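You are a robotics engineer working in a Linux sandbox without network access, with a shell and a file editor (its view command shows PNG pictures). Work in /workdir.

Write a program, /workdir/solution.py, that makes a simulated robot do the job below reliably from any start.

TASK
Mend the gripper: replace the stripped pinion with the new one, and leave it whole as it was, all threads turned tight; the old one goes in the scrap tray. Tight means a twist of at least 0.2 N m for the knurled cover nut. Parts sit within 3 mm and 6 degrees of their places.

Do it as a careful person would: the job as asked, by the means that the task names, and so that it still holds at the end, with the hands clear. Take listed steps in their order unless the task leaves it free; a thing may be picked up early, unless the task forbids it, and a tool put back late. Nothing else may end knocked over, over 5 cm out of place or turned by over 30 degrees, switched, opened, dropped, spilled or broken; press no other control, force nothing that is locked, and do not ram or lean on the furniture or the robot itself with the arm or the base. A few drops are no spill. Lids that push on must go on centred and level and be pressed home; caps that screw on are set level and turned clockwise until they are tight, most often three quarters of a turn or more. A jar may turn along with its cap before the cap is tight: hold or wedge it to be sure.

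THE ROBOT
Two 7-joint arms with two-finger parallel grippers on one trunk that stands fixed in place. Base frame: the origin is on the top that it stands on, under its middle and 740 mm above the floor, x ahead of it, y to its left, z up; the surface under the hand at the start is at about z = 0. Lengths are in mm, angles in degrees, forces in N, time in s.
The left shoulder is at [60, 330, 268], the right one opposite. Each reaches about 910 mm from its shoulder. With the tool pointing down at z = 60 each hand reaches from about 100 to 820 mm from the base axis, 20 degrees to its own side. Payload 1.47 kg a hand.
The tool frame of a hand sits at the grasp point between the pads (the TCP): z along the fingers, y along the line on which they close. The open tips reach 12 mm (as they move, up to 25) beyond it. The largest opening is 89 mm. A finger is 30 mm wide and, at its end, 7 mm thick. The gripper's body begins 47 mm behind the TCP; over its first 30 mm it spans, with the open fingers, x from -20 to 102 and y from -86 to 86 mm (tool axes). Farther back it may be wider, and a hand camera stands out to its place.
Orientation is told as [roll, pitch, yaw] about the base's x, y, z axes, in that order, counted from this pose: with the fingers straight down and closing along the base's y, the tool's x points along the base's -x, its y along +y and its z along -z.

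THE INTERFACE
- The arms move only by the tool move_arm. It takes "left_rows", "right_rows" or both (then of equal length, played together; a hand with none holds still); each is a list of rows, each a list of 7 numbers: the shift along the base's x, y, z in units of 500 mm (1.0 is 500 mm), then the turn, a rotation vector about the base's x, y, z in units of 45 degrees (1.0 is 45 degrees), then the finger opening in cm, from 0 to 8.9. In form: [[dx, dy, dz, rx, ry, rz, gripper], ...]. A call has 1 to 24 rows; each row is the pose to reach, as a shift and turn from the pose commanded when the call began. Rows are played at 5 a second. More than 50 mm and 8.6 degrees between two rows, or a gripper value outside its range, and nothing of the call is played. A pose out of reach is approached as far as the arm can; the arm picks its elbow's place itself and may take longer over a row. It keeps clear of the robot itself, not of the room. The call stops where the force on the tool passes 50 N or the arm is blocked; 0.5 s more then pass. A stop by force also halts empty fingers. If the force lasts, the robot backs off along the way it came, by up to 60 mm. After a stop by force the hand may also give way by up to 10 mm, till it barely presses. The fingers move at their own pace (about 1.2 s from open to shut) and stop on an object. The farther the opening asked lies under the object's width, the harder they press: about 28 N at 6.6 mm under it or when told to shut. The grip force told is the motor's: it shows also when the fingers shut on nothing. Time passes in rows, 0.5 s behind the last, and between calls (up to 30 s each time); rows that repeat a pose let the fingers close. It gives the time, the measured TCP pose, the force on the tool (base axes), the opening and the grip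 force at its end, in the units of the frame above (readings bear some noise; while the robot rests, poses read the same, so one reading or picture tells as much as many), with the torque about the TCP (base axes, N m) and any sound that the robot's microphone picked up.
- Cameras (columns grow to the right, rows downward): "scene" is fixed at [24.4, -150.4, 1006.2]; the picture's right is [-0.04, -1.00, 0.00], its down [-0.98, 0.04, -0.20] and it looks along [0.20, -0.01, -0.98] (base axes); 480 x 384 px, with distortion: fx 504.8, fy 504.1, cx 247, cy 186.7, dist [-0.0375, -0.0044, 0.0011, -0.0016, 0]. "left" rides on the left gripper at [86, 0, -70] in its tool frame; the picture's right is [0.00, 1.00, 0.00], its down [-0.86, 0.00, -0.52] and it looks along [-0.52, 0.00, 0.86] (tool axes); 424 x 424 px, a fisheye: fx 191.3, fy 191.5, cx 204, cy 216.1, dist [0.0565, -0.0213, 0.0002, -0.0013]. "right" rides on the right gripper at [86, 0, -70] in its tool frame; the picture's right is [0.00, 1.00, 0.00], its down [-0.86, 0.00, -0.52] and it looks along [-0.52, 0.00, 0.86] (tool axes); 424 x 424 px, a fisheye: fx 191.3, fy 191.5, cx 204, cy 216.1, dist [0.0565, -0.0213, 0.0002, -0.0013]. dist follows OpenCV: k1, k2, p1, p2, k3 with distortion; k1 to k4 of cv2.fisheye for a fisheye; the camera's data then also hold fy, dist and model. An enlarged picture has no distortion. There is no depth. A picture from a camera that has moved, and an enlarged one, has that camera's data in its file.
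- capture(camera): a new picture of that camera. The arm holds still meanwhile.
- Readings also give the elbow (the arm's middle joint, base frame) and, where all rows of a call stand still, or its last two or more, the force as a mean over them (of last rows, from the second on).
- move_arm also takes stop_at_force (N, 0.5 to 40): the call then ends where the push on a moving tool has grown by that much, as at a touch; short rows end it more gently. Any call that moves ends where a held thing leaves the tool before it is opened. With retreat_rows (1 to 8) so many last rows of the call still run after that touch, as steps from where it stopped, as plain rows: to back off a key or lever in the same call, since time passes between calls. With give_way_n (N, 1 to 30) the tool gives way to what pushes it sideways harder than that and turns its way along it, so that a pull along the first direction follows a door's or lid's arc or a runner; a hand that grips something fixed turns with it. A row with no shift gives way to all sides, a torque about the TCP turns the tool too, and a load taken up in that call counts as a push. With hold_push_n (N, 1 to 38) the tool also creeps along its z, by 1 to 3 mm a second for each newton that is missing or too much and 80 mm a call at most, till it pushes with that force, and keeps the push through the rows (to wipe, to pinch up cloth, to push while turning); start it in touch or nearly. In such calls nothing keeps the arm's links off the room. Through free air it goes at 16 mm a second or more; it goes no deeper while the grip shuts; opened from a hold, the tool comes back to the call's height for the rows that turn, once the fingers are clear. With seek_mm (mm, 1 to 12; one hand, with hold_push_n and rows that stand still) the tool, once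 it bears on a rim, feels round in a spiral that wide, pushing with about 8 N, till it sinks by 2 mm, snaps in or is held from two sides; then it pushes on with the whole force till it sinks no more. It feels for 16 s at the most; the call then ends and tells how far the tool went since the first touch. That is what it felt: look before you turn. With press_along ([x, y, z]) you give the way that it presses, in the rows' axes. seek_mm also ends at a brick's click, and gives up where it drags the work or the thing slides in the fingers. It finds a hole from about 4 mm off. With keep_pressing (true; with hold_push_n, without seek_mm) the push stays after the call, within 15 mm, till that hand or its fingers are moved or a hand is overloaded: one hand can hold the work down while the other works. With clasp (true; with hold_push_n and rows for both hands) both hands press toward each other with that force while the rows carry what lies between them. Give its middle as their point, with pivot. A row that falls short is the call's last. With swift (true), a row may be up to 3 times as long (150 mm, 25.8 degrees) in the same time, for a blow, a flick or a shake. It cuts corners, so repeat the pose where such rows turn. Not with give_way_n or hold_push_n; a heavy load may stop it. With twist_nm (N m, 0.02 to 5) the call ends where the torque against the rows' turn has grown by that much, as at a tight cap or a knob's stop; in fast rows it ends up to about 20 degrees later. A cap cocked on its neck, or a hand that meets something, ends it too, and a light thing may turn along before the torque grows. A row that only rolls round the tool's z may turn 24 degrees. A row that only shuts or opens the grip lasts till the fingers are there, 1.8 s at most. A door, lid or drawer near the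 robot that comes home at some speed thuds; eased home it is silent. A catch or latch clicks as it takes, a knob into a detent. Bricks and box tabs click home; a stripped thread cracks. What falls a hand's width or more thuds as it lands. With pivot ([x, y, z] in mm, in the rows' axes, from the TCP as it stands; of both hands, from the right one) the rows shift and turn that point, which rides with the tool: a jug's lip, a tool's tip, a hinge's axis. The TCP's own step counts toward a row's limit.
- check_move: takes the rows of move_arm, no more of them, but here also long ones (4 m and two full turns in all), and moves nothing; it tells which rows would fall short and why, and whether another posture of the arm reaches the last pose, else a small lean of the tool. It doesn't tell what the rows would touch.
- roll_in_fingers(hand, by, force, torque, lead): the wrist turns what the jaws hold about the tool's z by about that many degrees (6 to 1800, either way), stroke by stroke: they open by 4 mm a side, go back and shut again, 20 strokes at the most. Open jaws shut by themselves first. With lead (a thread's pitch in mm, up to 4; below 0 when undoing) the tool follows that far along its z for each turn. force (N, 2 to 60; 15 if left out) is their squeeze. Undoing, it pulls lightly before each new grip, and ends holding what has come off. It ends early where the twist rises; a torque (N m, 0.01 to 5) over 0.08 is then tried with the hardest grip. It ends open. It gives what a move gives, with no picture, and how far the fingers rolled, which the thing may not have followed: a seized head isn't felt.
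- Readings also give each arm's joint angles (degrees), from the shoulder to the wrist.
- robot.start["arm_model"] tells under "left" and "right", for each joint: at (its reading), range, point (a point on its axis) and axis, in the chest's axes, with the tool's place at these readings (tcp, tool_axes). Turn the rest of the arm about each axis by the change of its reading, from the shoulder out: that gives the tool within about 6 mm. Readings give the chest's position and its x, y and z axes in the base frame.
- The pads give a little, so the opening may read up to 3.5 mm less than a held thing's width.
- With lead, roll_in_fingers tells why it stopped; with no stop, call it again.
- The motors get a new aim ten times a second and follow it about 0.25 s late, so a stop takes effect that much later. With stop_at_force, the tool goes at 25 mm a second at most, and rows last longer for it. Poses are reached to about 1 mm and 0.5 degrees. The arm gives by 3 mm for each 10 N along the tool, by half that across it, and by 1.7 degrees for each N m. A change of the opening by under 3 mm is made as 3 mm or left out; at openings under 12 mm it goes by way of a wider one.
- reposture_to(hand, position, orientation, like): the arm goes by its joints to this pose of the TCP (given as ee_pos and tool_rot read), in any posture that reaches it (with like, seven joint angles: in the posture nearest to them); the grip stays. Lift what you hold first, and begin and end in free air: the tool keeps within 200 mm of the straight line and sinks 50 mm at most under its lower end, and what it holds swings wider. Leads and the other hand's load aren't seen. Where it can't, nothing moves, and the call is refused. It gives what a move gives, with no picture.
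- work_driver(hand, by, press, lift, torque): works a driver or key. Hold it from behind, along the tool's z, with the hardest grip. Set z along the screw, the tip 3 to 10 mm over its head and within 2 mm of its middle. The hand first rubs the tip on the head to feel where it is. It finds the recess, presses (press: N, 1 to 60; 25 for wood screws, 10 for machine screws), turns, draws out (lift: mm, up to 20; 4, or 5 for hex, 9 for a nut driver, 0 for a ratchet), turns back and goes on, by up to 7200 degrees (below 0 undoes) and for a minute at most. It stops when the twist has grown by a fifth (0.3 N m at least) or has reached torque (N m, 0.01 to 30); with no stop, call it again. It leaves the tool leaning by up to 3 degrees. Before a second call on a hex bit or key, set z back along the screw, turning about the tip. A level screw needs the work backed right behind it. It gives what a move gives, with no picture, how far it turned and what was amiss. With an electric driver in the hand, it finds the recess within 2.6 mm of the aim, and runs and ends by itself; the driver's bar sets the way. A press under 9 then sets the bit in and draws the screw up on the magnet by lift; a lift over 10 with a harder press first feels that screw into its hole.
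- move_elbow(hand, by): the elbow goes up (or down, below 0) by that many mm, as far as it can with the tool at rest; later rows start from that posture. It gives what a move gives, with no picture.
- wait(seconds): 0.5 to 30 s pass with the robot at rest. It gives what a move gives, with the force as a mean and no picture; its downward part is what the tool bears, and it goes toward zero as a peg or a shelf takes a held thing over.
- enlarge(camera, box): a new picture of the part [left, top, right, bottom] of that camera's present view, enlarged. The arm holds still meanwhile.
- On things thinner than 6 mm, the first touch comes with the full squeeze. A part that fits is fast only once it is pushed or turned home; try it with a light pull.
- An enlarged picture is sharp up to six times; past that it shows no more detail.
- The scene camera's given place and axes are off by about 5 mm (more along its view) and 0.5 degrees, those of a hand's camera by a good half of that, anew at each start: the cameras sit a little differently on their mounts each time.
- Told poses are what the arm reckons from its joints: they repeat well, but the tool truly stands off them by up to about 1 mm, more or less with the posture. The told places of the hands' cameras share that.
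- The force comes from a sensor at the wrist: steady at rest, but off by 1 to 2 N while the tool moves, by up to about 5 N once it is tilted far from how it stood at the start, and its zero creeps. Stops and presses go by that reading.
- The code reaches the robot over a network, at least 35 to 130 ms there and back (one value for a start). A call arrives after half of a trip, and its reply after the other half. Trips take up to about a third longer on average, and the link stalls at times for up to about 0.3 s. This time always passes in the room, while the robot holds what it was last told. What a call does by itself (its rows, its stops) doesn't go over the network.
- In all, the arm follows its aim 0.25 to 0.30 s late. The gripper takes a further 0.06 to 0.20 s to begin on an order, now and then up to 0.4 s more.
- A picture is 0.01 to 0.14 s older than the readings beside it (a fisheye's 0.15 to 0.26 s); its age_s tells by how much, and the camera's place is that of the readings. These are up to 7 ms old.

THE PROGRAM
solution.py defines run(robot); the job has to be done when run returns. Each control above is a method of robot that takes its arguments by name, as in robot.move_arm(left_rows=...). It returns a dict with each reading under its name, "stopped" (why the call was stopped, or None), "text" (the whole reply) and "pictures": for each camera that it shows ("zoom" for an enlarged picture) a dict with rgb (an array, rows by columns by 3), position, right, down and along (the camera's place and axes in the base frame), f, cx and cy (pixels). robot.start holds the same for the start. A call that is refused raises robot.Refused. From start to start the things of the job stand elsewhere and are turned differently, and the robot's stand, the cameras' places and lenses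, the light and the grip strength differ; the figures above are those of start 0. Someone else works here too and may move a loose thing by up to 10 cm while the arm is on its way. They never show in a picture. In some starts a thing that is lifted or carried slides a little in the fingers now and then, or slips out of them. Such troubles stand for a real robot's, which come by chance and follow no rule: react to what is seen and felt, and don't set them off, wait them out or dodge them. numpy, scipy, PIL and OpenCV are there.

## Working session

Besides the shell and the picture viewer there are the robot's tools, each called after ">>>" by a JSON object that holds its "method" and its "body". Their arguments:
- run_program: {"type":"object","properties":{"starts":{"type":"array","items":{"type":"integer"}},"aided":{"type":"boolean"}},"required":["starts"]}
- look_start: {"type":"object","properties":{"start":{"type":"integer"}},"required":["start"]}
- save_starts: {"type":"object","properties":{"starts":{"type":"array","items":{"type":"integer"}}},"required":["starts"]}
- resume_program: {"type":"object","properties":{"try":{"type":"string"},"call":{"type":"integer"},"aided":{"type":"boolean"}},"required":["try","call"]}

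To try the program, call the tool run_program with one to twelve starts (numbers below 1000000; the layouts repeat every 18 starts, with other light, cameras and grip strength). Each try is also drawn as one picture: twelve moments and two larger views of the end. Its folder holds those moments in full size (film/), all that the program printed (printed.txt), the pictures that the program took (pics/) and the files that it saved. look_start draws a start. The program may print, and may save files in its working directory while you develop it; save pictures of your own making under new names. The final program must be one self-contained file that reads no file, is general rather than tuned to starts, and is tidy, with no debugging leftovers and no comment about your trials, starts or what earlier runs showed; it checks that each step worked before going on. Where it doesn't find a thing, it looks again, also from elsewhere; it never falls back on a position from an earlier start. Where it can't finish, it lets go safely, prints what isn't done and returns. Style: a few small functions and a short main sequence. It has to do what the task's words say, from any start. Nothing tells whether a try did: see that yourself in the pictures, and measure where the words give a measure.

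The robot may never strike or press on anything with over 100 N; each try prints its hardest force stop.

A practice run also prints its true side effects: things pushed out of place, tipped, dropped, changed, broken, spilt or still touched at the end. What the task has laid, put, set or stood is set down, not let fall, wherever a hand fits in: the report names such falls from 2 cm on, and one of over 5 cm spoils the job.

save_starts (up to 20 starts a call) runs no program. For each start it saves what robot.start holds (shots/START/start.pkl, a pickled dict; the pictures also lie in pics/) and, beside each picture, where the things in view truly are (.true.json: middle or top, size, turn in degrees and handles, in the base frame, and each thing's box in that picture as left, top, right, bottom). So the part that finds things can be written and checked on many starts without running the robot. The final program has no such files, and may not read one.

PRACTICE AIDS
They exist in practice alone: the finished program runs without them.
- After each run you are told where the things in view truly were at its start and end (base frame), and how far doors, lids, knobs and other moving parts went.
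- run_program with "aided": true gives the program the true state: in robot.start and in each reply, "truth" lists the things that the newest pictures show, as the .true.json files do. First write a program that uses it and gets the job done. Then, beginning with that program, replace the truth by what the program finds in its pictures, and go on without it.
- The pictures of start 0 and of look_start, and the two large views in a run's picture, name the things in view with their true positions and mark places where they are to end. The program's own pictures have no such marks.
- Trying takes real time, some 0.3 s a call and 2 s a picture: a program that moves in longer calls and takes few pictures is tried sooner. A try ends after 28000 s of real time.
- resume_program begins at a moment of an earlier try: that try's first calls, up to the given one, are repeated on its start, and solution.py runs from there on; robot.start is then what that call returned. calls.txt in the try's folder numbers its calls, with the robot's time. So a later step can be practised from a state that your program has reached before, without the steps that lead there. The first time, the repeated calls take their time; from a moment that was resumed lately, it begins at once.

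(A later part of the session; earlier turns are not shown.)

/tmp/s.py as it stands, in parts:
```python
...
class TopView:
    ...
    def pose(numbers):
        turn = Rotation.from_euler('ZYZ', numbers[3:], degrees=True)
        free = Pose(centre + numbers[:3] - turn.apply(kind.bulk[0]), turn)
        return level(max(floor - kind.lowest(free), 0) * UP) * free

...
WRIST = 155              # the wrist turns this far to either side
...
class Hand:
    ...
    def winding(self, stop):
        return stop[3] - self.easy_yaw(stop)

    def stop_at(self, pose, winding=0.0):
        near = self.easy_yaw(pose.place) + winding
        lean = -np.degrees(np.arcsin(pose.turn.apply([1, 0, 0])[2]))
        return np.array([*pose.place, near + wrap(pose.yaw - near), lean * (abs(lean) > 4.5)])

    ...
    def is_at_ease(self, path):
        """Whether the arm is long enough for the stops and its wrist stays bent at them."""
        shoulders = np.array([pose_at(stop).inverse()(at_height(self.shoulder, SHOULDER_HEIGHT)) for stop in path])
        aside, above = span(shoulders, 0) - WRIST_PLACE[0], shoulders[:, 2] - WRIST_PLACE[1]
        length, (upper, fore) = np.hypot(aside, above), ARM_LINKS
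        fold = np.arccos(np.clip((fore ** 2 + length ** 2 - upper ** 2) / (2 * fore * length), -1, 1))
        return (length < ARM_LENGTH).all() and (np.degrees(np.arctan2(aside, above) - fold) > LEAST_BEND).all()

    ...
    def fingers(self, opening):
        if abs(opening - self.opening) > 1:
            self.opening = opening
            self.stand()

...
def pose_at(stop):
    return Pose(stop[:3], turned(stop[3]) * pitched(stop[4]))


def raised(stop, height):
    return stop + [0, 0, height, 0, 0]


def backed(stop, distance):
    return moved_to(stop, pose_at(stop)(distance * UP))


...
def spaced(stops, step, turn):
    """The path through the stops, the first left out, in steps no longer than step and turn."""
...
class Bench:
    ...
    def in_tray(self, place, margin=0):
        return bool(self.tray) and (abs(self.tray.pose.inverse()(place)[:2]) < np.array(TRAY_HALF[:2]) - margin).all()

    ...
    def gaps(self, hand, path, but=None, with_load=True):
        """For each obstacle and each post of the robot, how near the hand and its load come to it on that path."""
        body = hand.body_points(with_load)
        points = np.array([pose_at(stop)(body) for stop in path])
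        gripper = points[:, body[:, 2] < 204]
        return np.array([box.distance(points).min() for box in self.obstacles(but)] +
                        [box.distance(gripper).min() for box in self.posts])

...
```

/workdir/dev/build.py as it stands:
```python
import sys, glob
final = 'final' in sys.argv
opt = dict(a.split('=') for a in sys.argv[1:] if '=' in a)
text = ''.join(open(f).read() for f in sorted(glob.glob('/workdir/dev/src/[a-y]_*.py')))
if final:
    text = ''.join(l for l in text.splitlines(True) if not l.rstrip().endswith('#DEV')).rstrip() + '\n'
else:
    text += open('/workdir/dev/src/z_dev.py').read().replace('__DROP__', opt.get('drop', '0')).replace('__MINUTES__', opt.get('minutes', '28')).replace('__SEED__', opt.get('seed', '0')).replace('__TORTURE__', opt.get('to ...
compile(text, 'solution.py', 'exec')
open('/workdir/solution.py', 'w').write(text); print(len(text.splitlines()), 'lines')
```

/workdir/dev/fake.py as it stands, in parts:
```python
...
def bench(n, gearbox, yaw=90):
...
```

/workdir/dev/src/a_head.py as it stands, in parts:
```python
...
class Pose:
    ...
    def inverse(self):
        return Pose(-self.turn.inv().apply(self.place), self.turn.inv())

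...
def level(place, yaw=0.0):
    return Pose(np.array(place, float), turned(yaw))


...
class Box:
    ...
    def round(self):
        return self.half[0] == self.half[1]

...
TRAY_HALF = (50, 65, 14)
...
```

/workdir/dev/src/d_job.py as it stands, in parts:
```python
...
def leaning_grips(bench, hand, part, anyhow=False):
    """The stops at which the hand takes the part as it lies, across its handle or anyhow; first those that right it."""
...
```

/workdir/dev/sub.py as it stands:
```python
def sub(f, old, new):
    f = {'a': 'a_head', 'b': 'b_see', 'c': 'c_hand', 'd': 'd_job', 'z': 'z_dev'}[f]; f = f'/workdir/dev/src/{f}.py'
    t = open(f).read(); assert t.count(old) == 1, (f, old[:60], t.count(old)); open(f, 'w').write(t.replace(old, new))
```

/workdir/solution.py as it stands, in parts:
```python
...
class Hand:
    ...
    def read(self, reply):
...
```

```bash
cd /workdir/runs/043_start165; python3 -c "
import cv2, numpy as np
a=cv2.imread('lie055.jpg'); print(a.shape)
ims=[cv2.resize(cv2.imread('pics/%s.png'%n),(500,500)) for n in ('749_zoom','766_left','788_left')]
top=np.hstack(ims)
a=cv2.resize(a,(1500,int(a.shape[0]*1500/a.shape[1])))
cv2.imwrite('/workdir/dev/m165.png',np.vstack([top,a]))
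"; cat /workdir/dev/fake.py; cat /workdir/dev/src/z_dev.py | sed -n 1,154p
```

```text
(289, 1156, 3)
import pickle, os, numpy as np
os.chdir('/tmp')
import importlib.util
spec = importlib.util.spec_from_file_location('S', '/workdir/solution.py'); S = importlib.util.module_from_spec(spec)
import sys; sys.modules['S'] = S; spec.loader.exec_module(S)
class Fake:
    class Refused(Exception): pass
    def __init__(s, n): s.start = pickle.load(open(f'/workdir/shots/{n}/start.pkl', 'rb'))
def bench(n, gearbox, yaw=90):
    b = S.Bench(Fake(n)); b.gearbox = S.level([*gearbox, 101], yaw); b.list_parts()
    pic = b.robot.start['pictures']
    for name in ('scene', 'left'):
        b.tray = S.spot_tray(pic[name], b.gearbox.place) or b.tray
        b.leaflet = S.spot_leaflet(pic[name], b.gearbox.place) or b.leaflet
    for h in b.hands: h.slack = 5
    return b

import pickle, traceback, time
np.set_printoptions(precision=2, suppress=True, linewidth=200)
_LOG = open('log.txt', 'w'); _N = [0]; _TRUTH = [None]
DEV_LIMIT = 2000; _T0 = time.time()
class Watchdog(BaseException):
    pass
def dev_log(*a):
    print(*[round(float(x), 2) if isinstance(x, (float, np.floating)) else x for x in a], file=_LOG, flush=True)
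def dev_trace():
    dev_log(traceback.format_exc())
class DevRobot:
    def __init__(self, robot):
        self._r, self.start, self.Refused, self._n, self._t0 = robot, robot.start, robot.Refused, 0, robot.start['t']
    def __getattr__(self, name):
        def call(**kw):
            self._n += 1
            d = getattr(self._r, name)(**kw)
            if 'truth' in d and name in ('capture', 'enlarge'): _TRUTH[0] = d['truth']
            if name == 'capture':
                pickle.dump(d['pictures'], open(f'wide{self._n:04d}.pkl', 'wb'))
            if name == 'check_move':
                if 'every row is in reach' not in d['text']: dev_log(f'  [{self._n} check]', d['text'][:200].replace('\n', ' '))
            elif name in ('move_arm', 'reposture_to'):
                s = kw.get('hand') or ('left' if 'left_rows' in kw else 'right')
                extra = [l[:150] for l in d['text'].split('\n') if l and not l.startswith(('t:', 'left_', 'right_', 'chest', 'hardest press', 'stops so far')) and 'allow a turn' not in l]
                rows = kw.get(s + '_rows', [[0] * 7]); g = {k: round(v, 2) for k, v in kw.items() if k in ('twist_nm', 'stop_at_force', 'seek_mm')}
                dev_log(f"  [{self._n} {s[0]} n{len(rows)} o{rows[-1][6] * 10:.0f} {g or ''}] t={d['t']} {d[s+'_ee_pos']} r={d[s+'_tool_rot']} w={d[s+'_width']} g={d[s+'_grasp_force']} F={d[s+'_contact_force']} Tz={d[s+'_wrist_torque'][2]} J={[round(v) for v in d[s+'_joint angles']]} j7={d[s+'_joint angles'][6]} E={[round(v) for v in d[s+'_elbow']]}", *extra)
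            if d.get('t', 0) - self._t0 > DEV_LIMIT or self._n > 1.3 * DEV_LIMIT or time.time() - _T0 > 60 * __MINUTES__:
                dev_trace(); raise Watchdog()
            return d
        return call
def dev_truth(kind, pose):
    tr = _TRUTH[0]
    if not tr: return ''
    things = tr if isinstance(tr, list) else [t for v in tr.values() for t in (v['things'] if isinstance(v, dict) else v)]
    word = {'nut': 'cover nut', 'cover': 'gear cover', 'closed gearbox': 'gear cover'}.get(kind.name, kind.name)
    like = [t for t in things if word in t['name'] and 'centre' in t]
    if not like: return 'TRUE -'
    t = min(like, key=lambda t: span(t['centre'], pose.place))
    return f"TRUE {t['centre'][:2]} top {t['foot_top_z'][1]} yaw {t['yaw']} tilt {t['tilt']}"
def dev_fit(pic, kind, guess, pose, score, outline, options):
    _N[0] += 1; name = f"fit{_N[0]:03d}"
    dev_log('FIT', name, kind.name, 'guess', guess.place, guess.yaw, '->', pose.place, pose.yaw, 'score', score, dev_truth(kind, pose))
    flat = lambda p: (p.place, p.turn.as_quat())
    options = dict(options, hiders=[(flat(b.pose), b.half) for b in options.get('hiders', ())])
    pickle.dump(dict(pic=pic, kind=kind.name, guess=flat(guess), pose=flat(pose), options=options), open(name + '.pkl', 'wb'))
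    im = pic['rgb'][:, :, ::-1].copy()
    for p in project(pic, pose(outline[:, 0])):
        if np.isfinite(p).all() and abs(p).max() < 2000: cv2.circle(im, tuple(int(v) for v in p * 16), 12, (0, 0, 255), -1, cv2.LINE_AA, 4)
    cv2.putText(im, f'{kind.name} {score:.2f}', (3, 30), 0, 0.5, (0, 255, 255), 1)
    cv2.imwrite(name + '.jpg', im)


def dev_lying(views, masks, kind, pose, shares, guess, floor, hiders, funs):
    _N[0] += 1; name = f"lie{_N[0]:03d}"
    centre = pose([0, 0, -kind.height / 2])
    dev_log('LYING', name, kind.name, 'centre', centre, 'tilt', pose.tilt, 'axis', pose.turn.apply(UP), 'yaw', pose.yaw, 'low', kind.lowest(pose), 'shares', np.array(shares), np.array(funs), dev_truth(kind, level(centre)))
    pickle.dump(dict(views=[dict(tint=v.tint.astype(np.float16), eye=v.eye, corner=v.points[0, 0], cell=v.cell) for v in views], masks=masks, hiders=[((b.pose.place, b.pose.turn.as_quat()), b.half) for b in hiders], kind=kind.name, centre=guess, floor=floor, truth=dev_truth(kind, level(centre))), open(name + '.pkl', 'wb'))
    tiles = []
    for view, mask in zip(views, masks):
        t = np.nan_to_num(view.tint)
        im = np.clip(np.stack([110 - 150 * t[..., 1], 110 + 0 * t[..., 0], 110 + 150 * t[..., 0]], -1), 0, 255).astype(np.uint8)
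        im[mask > 0] = 255
        for box in boxes_at(pose, kind.solids):
            cv2.polylines(im, [cv2.convexHull((16 * view.cells(box.corners())).astype(np.int32))], True, (0, 0, 255), 1, cv2.LINE_AA, 4)
        tiles.append(im)
    cv2.imwrite(name + '.jpg', np.hstack(tiles))

DEV_DROP = __DROP__
_play, _RNG, _DROPS = Hand.play, [None], [0]
def dev_play(self, path, **guards):
    if _RNG[0] is None: _RNG[0] = np.random.default_rng(int(self.robot.start['pictures']['left']['rgb'].sum()) + __SEED__)
    rng = _RNG[0]
    if self.load and not guards and len(path) > 9 and self.hold.tilt < 4 and abs(np.array(path)[:, :2] - self.stop[:2]).max() > 40 \
            and not getattr(self.load, 'spared', 0) and rng.random() < DEV_DROP:
        seat = _BENCH[0].gearbox.place
        near = [k for k in range(1, len(path)) if 15 < span(path[k][:3], seat) < 95]
        k = rng.choice(near) if near and rng.random() < 0.7 else rng.integers(1, len(path))
        _play(self, path[:k + 1])
        part, lean = self.load, rng.choice([0, 0, 0, 40, 60, -30])
        if lean:
            up = [raised(self.stop, 25), raised(self.stop, 25) + [0, 0, 0, 0, lean]]
            if _BENCH[0].gaps(self, spaced(up, 10, 5)).min() > 4 and self.can_follow(up): self.follow(*up)
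            else: lean = 0
        dev_log('DEVDROP', part.kind.name, self.stop, 'lean', lean)
        part.spared = 1
        rows = lambda o: {self.side + '_rows': [[0, 0, 0, 0, 0, 0, o / 10]] * 2}
        self.robot.move_arm(**rows(self.width + 14))
        return self.read(self.robot.move_arm(**rows(0)))
    return _play(self, path, **guards)
_BENCH = [None]
if DEV_DROP:
    Hand.play = dev_play
    _init, _carry = Bench.__init__, carry
    def dev_init(self, robot): _init(self, robot); _BENCH[0] = self
    def carry(bench, hand, part, deliver):
        part.spared = 0
        _carry(bench, hand, part, deliver)
    Bench.__init__ = dev_init
    DEV_LIMIT = 3500

DEV_TORTURE = '__TORTURE__'
if int(DEV_TORTURE):
    DEV_LIMIT = 4000
    _ARMED = [None]
    def torture_play(self, path, **guards):
        if _ARMED[0] is not None and self.load and not guards:
            steps = np.cumsum(np.linalg.norm(np.diff(np.array([self.stop, *path])[:, :3], axis=0), axis=1))
            if steps[-1] < _ARMED[0]:
                _ARMED[0] -= steps[-1]
            else:
                k = int((steps < _ARMED[0]).sum()); _ARMED[0] = None
                rows = self.rows(path[:k + 4]); key = self.side + '_rows'
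                rows[key] += [list(rows[key][-1])]
                for row in rows[key][k:]: row[6] = (self.width + 8) / 10
                dev_log('DEVDROP', self.load.kind.name, path[k])
                self.robot.move_arm(**rows)
                return self.read(self.robot.move_arm(**{key: [[0] * 7] * 2}))
        return _play(self, path, **guards)
    Hand.play = torture_play
    def torture(bench, part):
        hand, rng = bench.worker, np.random.default_rng(int(bench.robot.start['pictures']['left']['rgb'].sum()) + __SEED__ + bench.parts.index(part))
        def throw(bench, hand):
            seats = any_yaw(part.seat.place, max(part.kind.period, 15), part.seat.yaw)
            travel(bench, hand, [raised(s, part.kind.entry + 16) for s in ranked(bench, hand, [seat * hand.hold.inverse() for seat in seats])])
            _ARMED[0] = rng.uniform(0, 110)
            try: set_aside(bench, hand)
            except Slipped: pass
            _ARMED[0] = None
            return True
        try:
            carry(bench, hand, part, set_aside if hand.load is not part else lambda b, h: True) if part is bench.new else None
            if DEV_TORTURE[bench.parts.index(part)] == '0': carry(bench, hand, part, set_aside)
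            count = int(str(DEV_TORTURE)[bench.parts.index(part)])
            for k in range(count):
                carry(bench, hand, part, throw)
                t0 = bench.robot.wait(seconds=0.5)['t']
                carry(bench, hand, part, (to_tray if part is bench.old else set_aside) if k == count - 1 else lambda b, h: see_hold(h) or set_aside(b, h) and False)
                dev_log('RESULT ok', part.kind.name, round(bench.robot.wait(seconds=0.5)['t'] - t0))
        except (Trouble, bench.robot.Refused) as trouble:
            dev_trace(); dev_log('RESULT failed', part.kind.name, trouble); print('failed', part.kind.name, trouble)
            if hand.load: hand.release()
            hand.fingers(min(hand.width + 10, 89)); hand.follow(backed(hand.stop, 20), stop_at_force=10)
            return False
        return True
    def run(robot):
        bench = Bench(DevRobot(robot)); survey(bench)
        for nut in bench.nuts:
            try: unscrew(bench, nut)
            except Slipped: pass
            torture(bench, nut)
        if torture(bench, bench.cover):
            torture(bench, bench.old); torture(bench, bench.new)
```

View /workdir/dev/m165.png

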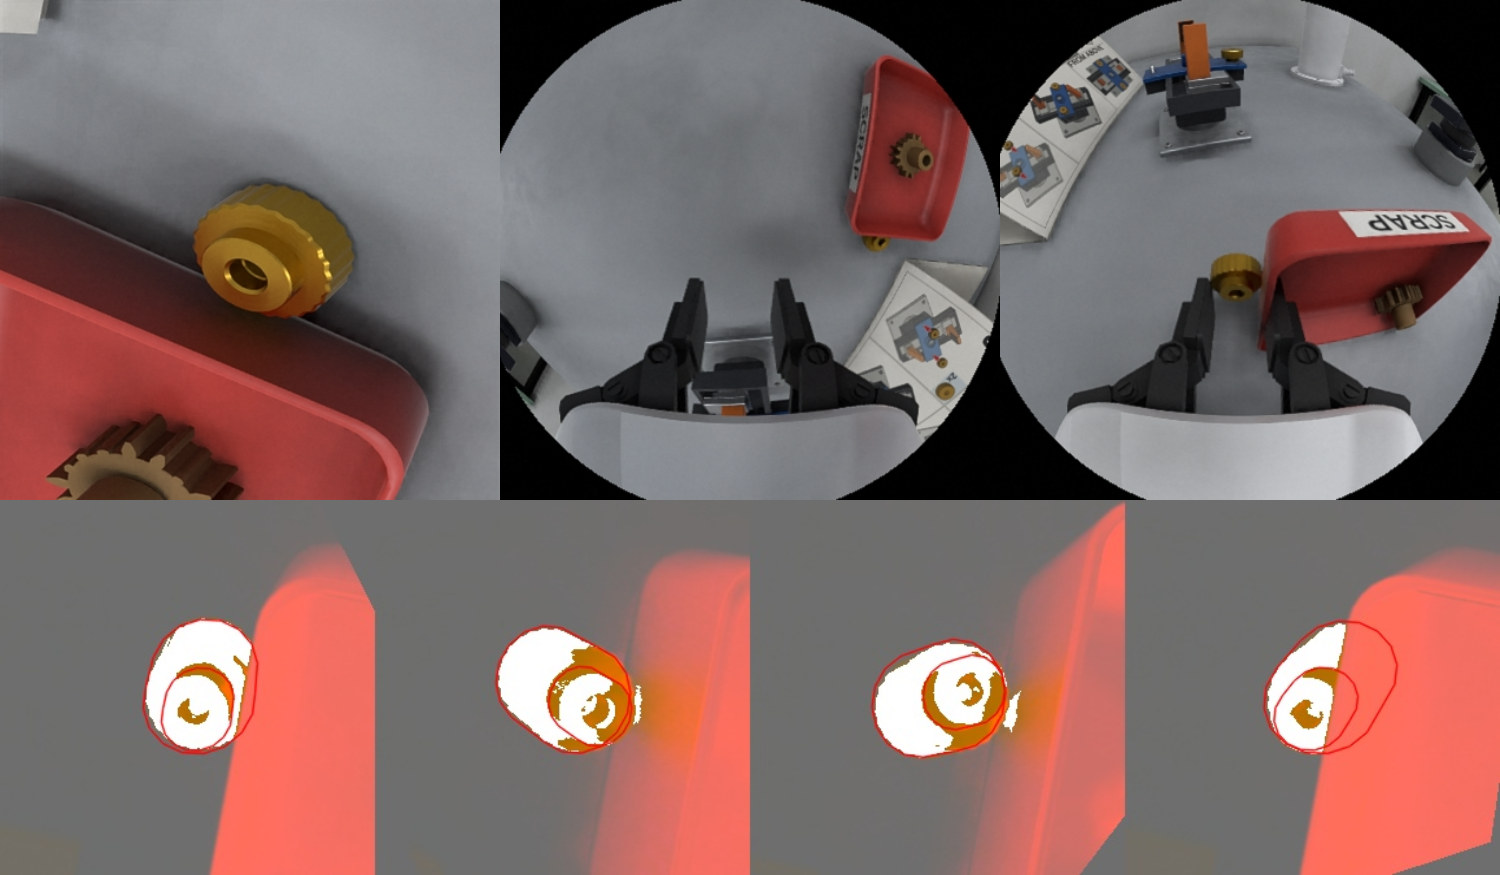

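```bash
cd /workdir/dev; cat > e19.py <<'EOF'
from sub import sub
sub('c', '''    def floor(self, place):''', '''    def straddles_tray(self, hand, stop):
        """Whether a wall of the tray would be between the fingers."""
        tips = pose_at(stop)([[0, side * (hand.opening / 2 + 6), -25] for side in (-1, 1)])
        return tips[0, 2] < 2 * TRAY_HALF[2] + 10 and self.in_tray(tips[0], 2) != self.in_tray(tips[1], 2)

    def floor(self, place):''')
sub('c', '''    return sorted((stop for stop in stops if abs(hand.winding(stop)) < WRIST), key=merit, reverse=True)''',
'''    stops = [stop for stop in stops if abs(hand.winding(stop)) < WRIST and not bench.straddles_tray(hand, stop)]
    return sorted(stops, key=merit, reverse=True)''')
EOF
python3 e19.py; python3 build.py; ls /workdir/shots | tr '\n' ' '; cat t25.py
```

```text
1770 lines
0 1 10 11 12 13 14 15 16 160 17 2 3 4 5 6 7 8 9 from t21 import *
run = '040_start160'
pics, gb, mount = calibrated(run, S.level([255, -30, 101], 90))
b = S.Bench(Fake(160)); b.gearbox = gb; b.list_parts()
over = load(f'/workdir/runs/{run}/pics/012_left')
b.leaflet = S.spot_leaflet(over, gb.place); b.tray = S.spot_tray(over, gb.place)
h = b.worker; h.slack = 5
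def hand_at(name):
    pic = load(f'/workdir/runs/{run}/pics/{name}')
    first = b.robot.start['pictures']['left']
    R = S.camera_axes(pic) @ S.camera_axes(first).T @ h.first_pose.turn.as_matrix()
    turn = S.Rotation.from_matrix(R)
    return S.Pose(pic['position'] - turn.apply(S.CAMERA_PLACE), turn)
a, z = hand_at('358_zoom'), hand_at('373_zoom')
print(a.place, a.yaw, z.place, z.yaw)
b.nuts[0].pose = S.level([436, 291, 15]); b.nuts[1].pose = S.level([95, -150, 15]); b.cover.pose = S.level([175, -211, 20], -89); b.old.pose = S.level([174, 125, 30])
h.pose = S.level(S.at_height(a.place, 37.5 + 2 + 26), a.yaw); h.stop = h.stop_at(h.pose); h.load = b.new; h.width = 16; h.hold = S.level([0, 0, -11.5])
goal = h.stop_at(S.level(S.at_height(z.place, 142.5), z.yaw))
jaw = S.boxes_at(gb, S.GEARBOX_SOLIDS)
for k, r in enumerate(S.routes(b, h, goal)):
    path = np.array([h.stop, *S.spaced([h.stop, *r, goal], 28, 7.5)])
    print(k, len(path), b.gaps(h, S.spaced(r, 30, 15)).min())
    if k == 0: print(np.round(path, 0))
    fine = np.array([np.interp(np.arange(0, len(path) + 5, 0.1), np.arange(len(path)), c) for c in path.T]).T
    for win in (1, 10, 20, 30):
        sm = np.array([np.convolve(np.concatenate([[c[0]] * (win - 1), c]), np.ones(win) / win, 'valid') for c in fine.T]).T
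        print('   window', win / 50, 's', b.gaps(h, sm[::2]).min())
    if k > 1: break
names = ['tray'] * 4 + ['leaflet', 'backdrop', 'plate', 'motor', 'housing', 'lugs', 'jaw-', 'jaw+', 'stud', 'shaft', 'stud']
r = next(iter(S.routes(b, h, goal)))
path = [h.stop, *S.spaced([h.stop, *r, goal], 5, 3)]
print(dict(zip(names, b.gaps(h, path).round(1))))
print('start', dict(zip(names, b.gaps(h, r[:1]).round(1))), r[0])
h.load = None; h.opening = 26
pic = S.remounted(load(f'/workdir/runs/{run}/pics/358_zoom'), mount)
pose, score = S.measure(pic, S.NEW_PINION, S.level([219, -139, 26]), 12, swing=11); print(pose.place, score)
g = h.stop_at(S.level(S.at_height(a.place, 37.5), a.yaw))
print('grip', dict(zip(names, b.gaps(h, [g], but=b.new).round(1))))
```

>>> {"method": "save_starts", "body": {"starts": [165]}}

```text
shots/165: start.pkl, pics/000_scene.true.json, pics/000_right.true.json, pics/000_left.true.json
```

```bash
cd /workdir/dev; cat > t26.py <<'EOF'
from fake import *
import time
b = bench(165, (355.3, -129.5), 90)
print('tray', b.tray.pose.place, b.tray.pose.yaw, 'leaflet', b.leaflet and b.leaflet.pose.place)
h = b.worker; nut = b.nuts[1]
h.stop = h.stop_at(S.level([380, 60, 100], -98))
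def free(goal, hover=50):
    path = S.spaced([S.raised(S.backed(goal, hover), 60), S.backed(goal, hover), goal], 15, 1)
    return h.is_at_ease([S.backed(goal, hover), goal]) and b.gaps(h, path, nut).min() > 0.5
def options(pose):
    nut.pose = pose; out = []
    h.opening = 36
    for anyhow in (False, True):
        nut.makeshift = nut.kind.bulk
        gs = []
        for g in S.leaning_grips(b, h, nut, anyhow):
            if free(g):
                gs.append(g)
                if len(gs) > 2: break
        out.append([(np.round(g, 0).tolist(), round(b.gaps(h, [g], nut).min(), 1)) for g in gs[:1]])
    return out
def flipped(xy, z=0):
    return S.Pose(np.array([*xy, z + 0.0]), S.Rotation.from_euler('x', 180, degrees=True))
t = time.time()
print('local', b.tray.pose.inverse()([499.6, 46.6, 9]))
print('165', options(flipped((499.6, 46.6))), time.time() - t)
for local in ([0, 72], [0, 75], [0, -72], [0, -75], [57, 0], [60, 0], [-57, 0], [-60, 0], [0, 45], [30, 0], [30, 45]):
    xy = b.tray.pose([*local, 0])[:2]
    print(local, xy.round(), options(flipped(xy, b.floor(np.array([*xy, 0])))))
EOF
python3 t26.py
```

```text
tray [517.21 118.91  14.  ] 169.4608154296875 leaflet [ 583.28 -216.58  119.14]
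local [ 4.09 74.31 -5.  ]
165 [[], []] 8.229411840438843
[0, 72] [504.  48.] [[], []]
[0, 75] [503.  45.] [[], [([501.0, 37.0, 27.0, 255.0, -0.0], np.float64(0.6))]]
[0, -72] [530. 190.] [[], []]
[0, -75] [531. 193.] [[], [([533.0, 200.0, 27.0, 255.0, -0.0], np.float64(0.6))]]
[57, 0] [461. 129.] [[], []]
[60, 0] [458. 130.] [[], [([450.0, 132.0, 27.0, 165.0, -0.0], np.float64(0.6))]]
[-57, 0] [573. 108.] [[], []]
[-60, 0] [576. 108.] [[], []]
[0, 45] [509.  75.] [[([509.0, 75.0, 35.0, 75.0, -20.0], np.float64(1.5))], [([509.0, 75.0, 36.0, 255.0, 40.0], np.float64(2.8))]]
[30, 0] [488. 124.] [[], [([495.0, 122.0, 31.0, 165.0, -0.0], np.float64(6.6))]]
[30, 45] [479.  80.] [[], []]
```

```bash
cd /workdir/dev; cat > e20.py <<'EOF'
from sub import sub
sub('d', '''def leaning_grips(bench, hand, part, anyhow=False):
    """The stops at which the hand takes the part as it lies, across its handle or anyhow; first those that right it."""''',
'''def leaning_grips(bench, hand, part, anyhow=0):
    """The stops at which the hand takes the part as it lies; first those that right it.

    They go across its handle; with anyhow, at any yaw and up to that far off the middle of the pads.
    """''')
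sub('d', "((-8, 6), (8, 6), (0, 6)) if anyhow", "((-anyhow, 6), (anyhow, 6), (0, 6)) if anyhow")
sub('d', "product((False, True), handles)", "product((0, 8, 12), handles)")
EOF
python3 e20.py; python3 build.py; sed -i 's/for anyhow in (False, True)/for anyhow in (0, 8, 12)/; s/round(b.gaps(h, \[g\], nut).min(), 1)/float(round(b.gaps(h, [g], nut).min(), 1))/' t26.py; python3 t26.py
```

```text
1773 lines
tray [517.21 118.91  14.  ] 169.4608154296875 leaflet [ 583.28 -216.58  119.14]
local [ 4.09 74.31 -5.  ]
165 [[], [], [([497.0, 38.0, 31.0, 75.0, 20.0], 2.1)]] 11.784627437591553
[0, 72] [504.  48.] [[], [], [([501.0, 37.0, 27.0, 255.0, -0.0], 1.6)]]
[0, 75] [503.  45.] [[], [([501.0, 37.0, 27.0, 255.0, -0.0], 0.6)], [([501.0, 36.0, 31.0, 75.0, 20.0], 2.8)]]
[0, -72] [530. 190.] [[], [], [([533.0, 201.0, 27.0, 255.0, -0.0], 1.6)]]
[0, -75] [531. 193.] [[], [([533.0, 200.0, 27.0, 255.0, -0.0], 0.6)], [([533.0, 199.0, 32.0, 75.0, -30.0], 1.5)]]
[57, 0] [461. 129.] [[], [], [([450.0, 132.0, 27.0, 165.0, -0.0], 1.6)]]
[60, 0] [458. 130.] [[], [([450.0, 132.0, 27.0, 165.0, -0.0], 0.6)], [([447.0, 133.0, 27.0, 165.0, -0.0], 4.6)]]
[-57, 0] [573. 108.] [[], [], []]
[-60, 0] [576. 108.] [[], [], []]
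[0, 45] [509.  75.] [[([509.0, 75.0, 35.0, 75.0, -20.0], 1.5)], [([509.0, 75.0, 36.0, 255.0, 40.0], 2.8)], [([509.0, 88.0, 35.0, 270.0, -20.0], 1.1)]]
[30, 0] [488. 124.] [[], [([495.0, 122.0, 31.0, 165.0, -0.0], 6.6)], [([499.0, 121.0, 31.0, 165.0, -0.0], 10.6)]]
[30, 45] [479.  80.] [[], [], []]
```

>>> {"method": "run_program", "body": {"starts": [165,180,181,182,183,184,186,187,189,190,194,197], "aided": false}}

```text
start 165: the program ran to its end; ended at 910 s after 666 calls; force stops 0; side effects: none; picture: runs/045_start165/film.png
truly, at the start (base frame, mm): gripper jaw middle [348.0, -102.0, 105.0], turned -90.0 degrees; gripper jaw middle [362.0, -158.0, 105.0], turned 90.0 degrees; new pinion middle [171.0, -173.0, 13.0], turned 30.0 degrees; gear cover middle [355.0, -130.0, 91.0], turned -90.0 degrees; knurled cover nut middle [308.0, -130.0, 93.0], turned -90.0 degrees; knurled cover nut middle [402.0, -130.0, 93.0], turned -90.0 degrees; stripped pinion middle [355.0, -130.0, 83.0], turned -90.0 degrees; scrap top [520.0, 120.0, 4.0], turned -100.0 degrees; scrap tray middle [520.0, 120.0, 14.0], turned -100.0 degrees; leaflet middle [586.0, -210.0, 133.0], turned -103.0 degrees
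truly, at the end (base frame, mm): gripper jaw middle [348.0, -102.0, 105.0], turned -90.0 degrees; gripper jaw middle [362.0, -158.0, 105.0], turned 90.0 degrees; gear cover middle [355.0, -131.0, 91.0], turned -90.0 degrees; knurled cover nut middle [308.0, -130.0, 93.0], turned -18.0 degrees; knurled cover nut middle [402.0, -130.0, 93.0], turned 154.0 degrees; stripped pinion middle [522.0, 118.0, 17.0], turned -15.0 degrees; scrap top [521.0, 120.0, 4.0], turned -100.0 degrees
the nut slipped out of the fingers

start 180: the program ran to its end; ended at 872 s after 666 calls; force stops 0; side effects: none; picture: runs/045_start180/film.png
truly, at the start (base frame, mm): gripper jaw middle [298.0, -152.0, 105.0], turned -90.0 degrees; gripper jaw middle [312.0, -208.0, 105.0], turned 90.0 degrees; new pinion middle [329.0, -366.0, 13.0], turned 102.0 degrees; gear cover middle [305.0, -180.0, 91.0], turned -90.0 degrees; knurled cover nut middle [258.0, -180.0, 93.0], turned -90.0 degrees; knurled cover nut middle [352.0, -180.0, 93.0], turned -90.0 degrees; stripped pinion middle [305.0, -180.0, 83.0], turned -90.0 degrees; scrap top [227.0, -1.0, 4.0], turned -79.0 degrees; leaflet middle [520.0, -125.0, 133.0], turned -90.0 degrees; scrap tray middle [227.0, -1.0, 14.0], turned -79.0 degrees
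truly, at the end (base frame, mm): gripper jaw middle [298.0, -152.0, 105.0], turned -90.0 degrees; gripper jaw middle [312.0, -208.0, 105.0], turned 90.0 degrees; new pinion middle [305.0, -180.0, 83.0], turned 113.0 degrees; gear cover middle [306.0, -181.0, 91.0], turned -90.0 degrees; knurled cover nut middle [258.0, -180.0, 93.0], turned 165.0 degrees; knurled cover nut middle [352.0, -180.0, 93.0], turned 156.0 degrees; stripped pinion middle [228.0, -1.0, 17.0], turned -105.0 degrees; scrap top [227.0, -1.0, 4.0], turned -79.0 degrees

start 181: the program ran to its end; ended at 922 s after 676 calls; force stops 0; side effects: none; picture: runs/045_start181/film.png
truly, at the start (base frame, mm): gripper jaw middle [298.0, 48.0, 105.0], turned -90.0 degrees; gripper jaw middle [312.0, -8.0, 105.0], turned 90.0 degrees; new pinion middle [428.0, -300.0, 13.0], turned 108.0 degrees; gear cover middle [305.0, 20.0, 91.0], turned -90.0 degrees; knurled cover nut middle [258.0, 20.0, 93.0], turned -90.0 degrees; knurled cover nut middle [352.0, 20.0, 93.0], turned -90.0 degrees; stripped pinion middle [305.0, 20.0, 83.0], turned -90.0 degrees; scrap top [232.0, 322.0, 4.0], turned -111.0 degrees; leaflet middle [554.0, -18.0, 133.0], turned -80.0 degrees; scrap tray middle [232.0, 322.0, 14.0], turned -111.0 degrees
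truly, at the end (base frame, mm): gripper jaw middle [298.0, 48.0, 105.0], turned -90.0 degrees; gripper jaw middle [312.0, -8.0, 105.0], turned 90.0 degrees; new pinion middle [305.0, 20.0, 83.0], turned 113.0 degrees; gear cover middle [305.0, 20.0, 91.0], turned -90.0 degrees; knurled cover nut middle [258.0, 20.0, 93.0], turned -22.0 degrees; knurled cover nut middle [352.0, 20.0, 93.0], turned 154.0 degrees; stripped pinion middle [243.0, 348.0, 17.0], turned 0.0 degrees; scrap top [232.0, 322.0, 4.0], turned -111.0 degrees

start 182: the program ran to its end; ended at 879 s after 673 calls; force stops 0; side effects: none; picture: runs/045_start182/film.png
truly, at the start (base frame, mm): gripper jaw middle [298.0, -52.0, 105.0], turned -90.0 degrees; gripper jaw middle [312.0, -108.0, 105.0], turned 90.0 degrees; new pinion middle [189.0, -214.0, 13.0], turned 69.0 degrees; gear cover middle [305.0, -80.0, 91.0], turned -90.0 degrees; knurled cover nut middle [258.0, -80.0, 93.0], turned -90.0 degrees; knurled cover nut middle [352.0, -80.0, 93.0], turned -90.0 degrees; stripped pinion middle [305.0, -80.0, 83.0], turned -90.0 degrees; scrap top [228.0, 182.0, 4.0], turned -69.0 degrees; leaflet middle [559.0, -22.0, 133.0], turned -87.0 degrees; scrap tray middle [228.0, 182.0, 14.0], turned -69.0 degrees
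truly, at the end (base frame, mm): gripper jaw middle [298.0, -52.0, 105.0], turned -90.0 degrees; gripper jaw middle [312.0, -108.0, 105.0], turned 90.0 degrees; new pinion middle [305.0, -80.0, 83.0], turned 67.0 degrees; gear cover middle [305.0, -80.0, 91.0], turned -90.0 degrees; knurled cover nut middle [258.0, -80.0, 93.0], turned 154.0 degrees; knurled cover nut middle [352.0, -80.0, 93.0], turned 167.0 degrees; stripped pinion middle [229.0, 180.0, 17.0], turned -33.0 degrees; scrap top [228.0, 182.0, 4.0], turned -69.0 degrees
the nut slipped out of the fingers

start 183: the program ran to its end; ended at 1095 s after 856 calls; force stops 0; side effects: none; picture: runs/045_start183/film.png
truly, at the start (base frame, mm): gripper jaw middle [348.0, -102.0, 105.0], turned -90.0 degrees; gripper jaw middle [362.0, -158.0, 105.0], turned 90.0 degrees; new pinion middle [171.0, -173.0, 13.0], turned 30.0 degrees; gear cover middle [355.0, -130.0, 91.0], turned -90.0 degrees; knurled cover nut middle [308.0, -130.0, 93.0], turned -90.0 degrees; knurled cover nut middle [402.0, -130.0, 93.0], turned -90.0 degrees; stripped pinion middle [355.0, -130.0, 83.0], turned -90.0 degrees; scrap top [520.0, 120.0, 4.0], turned -100.0 degrees; scrap tray middle [520.0, 120.0, 14.0], turned -100.0 degrees; leaflet middle [586.0, -210.0, 133.0], turned -103.0 degrees
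truly, at the end (base frame, mm): gripper jaw middle [348.0, -102.0, 105.0], turned -90.0 degrees; gripper jaw middle [362.0, -158.0, 105.0], turned 90.0 degrees; new pinion middle [355.0, -130.0, 83.0], turned 22.0 degrees; gear cover middle [355.0, -130.0, 91.0], turned -90.0 degrees; knurled cover nut middle [308.0, -130.0, 93.0], turned -42.0 degrees; knurled cover nut middle [402.0, -130.0, 93.0], turned 160.0 degrees; stripped pinion middle [521.0, 117.0, 17.0], turned -3.0 degrees; scrap top [521.0, 120.0, 4.0], turned -100.0 degrees
the nut slipped out of the fingers
the nut slipped out of the fingers

start 184: the program ran to its end; ended at 992 s after 791 calls; force stops 0; side effects: none; picture: runs/045_start184/film.png
truly, at the start (base frame, mm): gripper jaw middle [198.0, -202.0, 105.0], turned -90.0 degrees; gripper jaw middle [212.0, -258.0, 105.0], turned 90.0 degrees; new pinion middle [404.0, -409.0, 13.0], turned -155.0 degrees; gear cover middle [205.0, -230.0, 91.0], turned -90.0 degrees; knurled cover nut middle [158.0, -230.0, 93.0], turned -90.0 degrees; knurled cover nut middle [252.0, -230.0, 93.0], turned -90.0 degrees; stripped pinion middle [205.0, -230.0, 83.0], turned -90.0 degrees; scrap top [136.0, -84.0, 4.0], turned -74.0 degrees; leaflet middle [480.0, -136.0, 133.0], turned -85.0 degrees; scrap tray middle [136.0, -84.0, 14.0], turned -74.0 degrees
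truly, at the end (base frame, mm): gripper jaw middle [198.0, -202.0, 105.0], turned -90.0 degrees; gripper jaw middle [212.0, -258.0, 105.0], turned 90.0 degrees; new pinion middle [205.0, -230.0, 83.0], turned 113.0 degrees; gear cover middle [204.0, -230.0, 91.0], turned -90.0 degrees; knurled cover nut middle [158.0, -230.0, 93.0], turned -90.0 degrees; knurled cover nut middle [252.0, -230.0, 93.0], turned -145.0 degrees; stripped pinion middle [136.0, -66.0, 17.0], turned -14.0 degrees; scrap top [136.0, -84.0, 4.0], turned -74.0 degrees

start 186: the program ran to its end; ended at 872 s after 717 calls; force stops 0; side effects: none; picture: runs/045_start186/film.png
truly, at the start (base frame, mm): gripper jaw middle [198.0, -152.0, 105.0], turned -90.0 degrees; gripper jaw middle [212.0, -208.0, 105.0], turned 90.0 degrees; new pinion middle [142.0, -54.0, 13.0], turned -109.0 degrees; gear cover middle [205.0, -180.0, 91.0], turned -90.0 degrees; knurled cover nut middle [158.0, -180.0, 93.0], turned -90.0 degrees; knurled cover nut middle [252.0, -180.0, 93.0], turned -90.0 degrees; stripped pinion middle [205.0, -180.0, 83.0], turned -90.0 degrees; scrap top [227.0, 104.0, 4.0], turned -90.0 degrees; leaflet middle [464.0, -243.0, 133.0], turned -91.0 degrees; scrap tray middle [227.0, 104.0, 14.0], turned -90.0 degrees
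truly, at the end (base frame, mm): gripper jaw middle [198.0, -152.0, 105.0], turned -90.0 degrees; gripper jaw middle [212.0, -208.0, 105.0], turned 90.0 degrees; new pinion middle [205.0, -180.0, 83.0], turned 180.0 degrees; gear cover middle [205.0, -181.0, 91.0], turned -90.0 degrees; knurled cover nut middle [158.0, -180.0, 93.0], turned -54.0 degrees; knurled cover nut middle [252.0, -180.0, 93.0], turned 104.0 degrees; stripped pinion middle [227.0, 98.0, 17.0], turned -60.0 degrees; scrap top [227.0, 104.0, 4.0], turned -90.0 degrees

start 187: the program ran to its end; ended at 1436 s after 1068 calls; force stops 0; side effects: none; picture: runs/045_start187/film.png
truly, at the start (base frame, mm): gripper jaw middle [248.0, -2.0, 105.0], turned -90.0 degrees; gripper jaw middle [262.0, -58.0, 105.0], turned 90.0 degrees; new pinion middle [348.0, -253.0, 13.0], turned 173.0 degrees; gear cover middle [255.0, -30.0, 91.0], turned -90.0 degrees; knurled cover nut middle [208.0, -30.0, 93.0], turned -90.0 degrees; knurled cover nut middle [302.0, -30.0, 93.0], turned -90.0 degrees; stripped pinion middle [255.0, -30.0, 83.0], turned -90.0 degrees; scrap top [299.0, 114.0, 4.0], turned -169.0 degrees; leaflet middle [519.0, 53.0, 133.0], turned -92.0 degrees; scrap tray middle [299.0, 114.0, 14.0], turned -169.0 degrees
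truly, at the end (base frame, mm): gripper jaw middle [248.0, -2.0, 105.0], turned -90.0 degrees; gripper jaw middle [262.0, -58.0, 105.0], turned 90.0 degrees; new pinion middle [255.0, -30.0, 83.0], turned 158.0 degrees; gear cover middle [256.0, -30.0, 91.0], turned -90.0 degrees; knurled cover nut middle [208.0, -30.0, 93.0], turned 159.0 degrees; knurled cover nut middle [302.0, -30.0, 93.0], turned -51.0 degrees; stripped pinion middle [291.0, 115.0, 17.0], turned 98.0 degrees; scrap top [299.0, 114.0, 4.0], turned -169.0 degrees
the nut slipped out of the fingers
the nut slipped out of the fingers

start 189: the program ran to its end; ended at 820 s after 629 calls; force stops 0; side effects: none; picture: runs/045_start189/film.png
truly, at the start (base frame, mm): gripper jaw middle [248.0, -2.0, 105.0], turned -90.0 degrees; gripper jaw middle [262.0, -58.0, 105.0], turned 90.0 degrees; new pinion middle [275.0, -145.0, 13.0], turned 44.0 degrees; gear cover middle [255.0, -30.0, 91.0], turned -90.0 degrees; knurled cover nut middle [208.0, -30.0, 93.0], turned -90.0 degrees; knurled cover nut middle [302.0, -30.0, 93.0], turned -90.0 degrees; stripped pinion middle [255.0, -30.0, 83.0], turned -90.0 degrees; scrap top [283.0, 156.0, 4.0], turned -72.0 degrees; leaflet middle [518.0, 5.0, 133.0], turned -85.0 degrees; scrap tray middle [283.0, 156.0, 14.0], turned -72.0 degrees
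truly, at the end (base frame, mm): gripper jaw middle [248.0, -1.0, 105.0], turned -90.0 degrees; gripper jaw middle [262.0, -58.0, 105.0], turned 90.0 degrees; new pinion middle [255.0, -30.0, 83.0], turned 43.0 degrees; gear cover middle [254.0, -29.0, 91.0], turned -90.0 degrees; knurled cover nut middle [208.0, -30.0, 93.0], turned 161.0 degrees; knurled cover nut middle [302.0, -30.0, 93.0], turned 155.0 degrees; stripped pinion middle [285.0, 156.0, 17.0], turned -45.0 degrees; scrap top [283.0, 156.0, 4.0], turned -72.0 degrees

start 190: the program ran to its end; ended at 801 s after 617 calls; force stops 0; side effects: none; picture: runs/045_start190/film.png
truly, at the start (base frame, mm): gripper jaw middle [283.0, -74.0, 105.0], turned -45.0 degrees; gripper jaw middle [333.0, -103.0, 105.0], turned 135.0 degrees; new pinion middle [289.0, -204.0, 13.0], turned -40.0 degrees; gear cover middle [308.0, -88.0, 91.0], turned -45.0 degrees; knurled cover nut middle [274.0, -122.0, 93.0], turned -45.0 degrees; knurled cover nut middle [341.0, -55.0, 93.0], turned -45.0 degrees; stripped pinion middle [308.0, -88.0, 83.0], turned -45.0 degrees; scrap top [174.0, 135.0, 4.0], turned -22.0 degrees; leaflet middle [552.0, 27.0, 133.0], turned -40.0 degrees; scrap tray middle [174.0, 135.0, 14.0], turned -22.0 degrees
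truly, at the end (base frame, mm): gripper jaw middle [283.0, -74.0, 105.0], turned -45.0 degrees; gripper jaw middle [333.0, -103.0, 105.0], turned 135.0 degrees; gear cover middle [308.0, -89.0, 91.0], turned -45.0 degrees; knurled cover nut middle [274.0, -122.0, 93.0], turned -102.0 degrees; knurled cover nut middle [341.0, -55.0, 93.0], turned 61.0 degrees; stripped pinion middle [174.0, 134.0, 17.0], turned -60.0 degrees; scrap top [174.0, 135.0, 4.0], turned -22.0 degrees; leaflet middle [552.0, 27.0, 133.0], turned -40.0 degrees; scrap tray middle [174.0, 135.0, 14.0], turned -22.0 degrees

start 194: the program ran to its end; ended at 954 s after 723 calls; force stops 0; side effects: none; picture: runs/045_start194/film.png
truly, at the start (base frame, mm): gripper jaw middle [248.0, -202.0, 105.0], turned -90.0 degrees; gripper jaw middle [262.0, -258.0, 105.0], turned 90.0 degrees; new pinion middle [129.0, -232.0, 13.0], turned 9.0 degrees; gear cover middle [255.0, -230.0, 91.0], turned -90.0 degrees; knurled cover nut middle [208.0, -230.0, 93.0], turned -90.0 degrees; knurled cover nut middle [302.0, -230.0, 93.0], turned -90.0 degrees; stripped pinion middle [255.0, -230.0, 83.0], turned -90.0 degrees; scrap top [343.0, 35.0, 4.0], turned -103.0 degrees; leaflet middle [485.0, -335.0, 133.0], turned -89.0 degrees; scrap tray middle [343.0, 35.0, 14.0], turned -103.0 degrees
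truly, at the end (base frame, mm): gripper jaw middle [248.0, -202.0, 105.0], turned -90.0 degrees; gripper jaw middle [262.0, -258.0, 105.0], turned 90.0 degrees; new pinion middle [255.0, -230.0, 83.0], turned -158.0 degrees; gear cover middle [255.0, -230.0, 91.0], turned -90.0 degrees; knurled cover nut middle [208.0, -230.0, 93.0], turned -77.0 degrees; knurled cover nut middle [302.0, -230.0, 93.0], turned 158.0 degrees; stripped pinion middle [344.0, 33.0, 17.0], turned -46.0 degrees; scrap top [343.0, 35.0, 4.0], turned -103.0 degrees; scrap tray middle [343.0, 35.0, 14.0], turned -103.0 degrees

start 197: the program ran to its end; ended at 830 s after 619 calls; force stops 0; side effects: none; picture: runs/045_start197/film.png
truly, at the start (base frame, mm): gripper jaw middle [248.0, -102.0, 105.0], turned -90.0 degrees; gripper jaw middle [262.0, -158.0, 105.0], turned 90.0 degrees; new pinion middle [116.0, -142.0, 13.0], turned -38.0 degrees; gear cover middle [255.0, -130.0, 91.0], turned -90.0 degrees; knurled cover nut middle [208.0, -130.0, 93.0], turned -90.0 degrees; knurled cover nut middle [302.0, -130.0, 93.0], turned -90.0 degrees; stripped pinion middle [255.0, -130.0, 83.0], turned -90.0 degrees; scrap top [355.0, -31.0, 4.0], turned 94.0 degrees; leaflet middle [530.0, -189.0, 133.0], turned -89.0 degrees; scrap tray middle [355.0, -31.0, 14.0], turned 94.0 degrees
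truly, at the end (base frame, mm): gripper jaw middle [248.0, -102.0, 105.0], turned -90.0 degrees; gripper jaw middle [262.0, -158.0, 105.0], turned 90.0 degrees; new pinion middle [255.0, -130.0, 83.0], turned -22.0 degrees; gear cover middle [255.0, -131.0, 91.0], turned -90.0 degrees; knurled cover nut middle [208.0, -130.0, 93.0], turned -114.0 degrees; knurled cover nut middle [302.0, -130.0, 93.0], turned 169.0 degrees; stripped pinion middle [356.0, -32.0, 17.0], turned 45.0 degrees; scrap top [355.0, -31.0, 4.0], turned 94.0 degrees
```

```bash
cd /workdir/runs; for d in 045_*; do echo "== $d"; grep -E "JAW|SLIPPED|Refused|LYING|Traceback" $d/log.txt | cut -c1-150; grep -E "^SITS" $d/log.txt | tr '\n' ';' | cut -c1-260; echo; cat $d/printed.txt | sort | uniq -c; done; cd /workdir/dev; diff <(python3 - <<'EOF'
print(open('/workdir/solution.py').read().count('dev_log'))
EOF
) /dev/null
```

```text
== 045_start165
SLIPPED cover [ 354.3 -129.4  143.5   89.6   -0. ]
SLIPPED nut [249.5 -83.4  70.4  -1.2  -0. ]
SITS new pinion across 0.83 along -1.39;SITS cover across 0.5 along -0.61;SITS nut across 0.6 along -0.66;SITS nut across 0.44 along -0.8;

      1 the nut slipped out of the fingers
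== 045_start180
SITS new pinion across 0.57 along -1.16;SITS cover across 0.47 along -0.52;SITS nut across 0.62 along -0.15;SITS nut across 0.41 along -1.06;

== 045_start181
SITS new pinion across 0.65 along -2.16;SITS cover across 0.4 along -0.31;SITS nut across 0.44 along -0.75;SITS nut across 0.37 along -0.71;

== 045_start182
SLIPPED cover [305.3 -79.2 143.6  90.   -0. ]
SLIPPED nut [157.2 -80.5  69.8  53.8   0. ]
SITS new pinion across 0.6 along -1.59;SITS cover across 0.45 along -0.71;SITS nut across 0.36 along -0.39;SITS nut across 0.1 along -0.29;

      1 the nut slipped out of the fingers
== 045_start183
SLIPPED nut [230.5 -67.9  68.6 136.7  -0. ]
LYING lie040 nut centre [268.74 -48.5    8.22] tilt 176.74 axis [-0.05 -0.03 -1.  ] yaw 20.12 low -0.0 shares [0.85 0.84 0.85 0.88] [-226.44 -191.31 -
SLIPPED nut [213.4 -71.5  76.1 166.2  27.9]
LYING lie044 nut centre [109.72 -55.99   8.16] tilt 177.02 axis [ 0.03 -0.04 -1.  ] yaw -120.19 low -0.0 shares [0.91 0.84 0.84 0.83] [-227.61 -192.62
SITS new pinion across 0.62 along -1.1;SITS cover across 0.46 along -0.19;SITS nut across 0.37 along -0.27;SITS nut across 0.43 along -0.39;

      2 the nut slipped out of the fingers
== 045_start184
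SITS new pinion across 0.67 along -0.65;SITS cover across 0.66 along 0.02;SITS nut across 0.47 along 3.76;SITS nut across 0.18 along -0.74;

== 045_start186
SITS new pinion across 0.96 along -1.56;SITS cover across 0.46 along -0.43;SITS nut across 0.07 along -0.59;SITS nut across 0.09 along -0.43;

== 045_start187
SLIPPED nut [ 314.8 -118.2  127.3  122.9   -0. ]
LYING lie016 nut centre [ 422.46 -198.44    8.79] tilt 174.12 axis [-0.05  0.09 -0.99] yaw -103.59 low 0.0 shares [0.85 0.84 0.84 0.84] [-245.55 -215.
SLIPPED nut [ 354.7 -207.4   76.5  185.4   42. ]
LYING lie020 nut centre [ 378.95 -209.15    8.81] tilt 173.99 axis [-0.1   0.01 -0.99] yaw 56.78 low 0.0 shares [0.84 0.86 0.85 0.83] [-229.84 -197.08
SLIPPED nut [ 339.9 -208.4   53.4  180.1   60. ]
LYING lie024 nut centre [ 367.47 -216.78    8.74] tilt 174.35 axis [-0.09 -0.04 -1.  ] yaw -65.92 low -0.0 shares [0.84 0.86 0.86 0.88] [-238.05 -203.
LYING lie027 nut centre [ 172.99 -211.76   13.78] tilt 93.22 axis [ 0.98 -0.19 -0.06] yaw -112.18 low 0.46 shares [0.88 0.85 0.91 0.91] [-261.22 -287.
SITS new pinion across 0.8 along -2.48;SITS cover across 0.83 along -0.77;SITS nut across 0.36 along -0.34;SITS nut across 0.29 along -0.59;

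      2 the nut slipped out of the fingers
== 045_start189
SITS new pinion across 0.7 along -0.92;SITS cover across 1.05 along 0.13;SITS nut across 0.32 along -0.58;SITS nut across 0.13 along -0.35;

== 045_start190
SITS new pinion across 0.81 along -1.43;SITS cover across 0.17 along -0.48;SITS nut across 0.27 along -0.0;SITS nut across 0.21 along -1.48;

== 045_start194
SITS new pinion across 0.6 along -2.27;SITS cover across 0.58 along -0.06;SITS nut across 0.18 along -0.88;SITS nut across 0.18 along -1.02;

== 045_start197
SITS new pinion across 0.65 along -2.06;SITS cover across 0.09 along -0.86;SITS nut across 0.46 along -0.5;SITS nut across 0.32 along -1.01;

1d0
< 23
```

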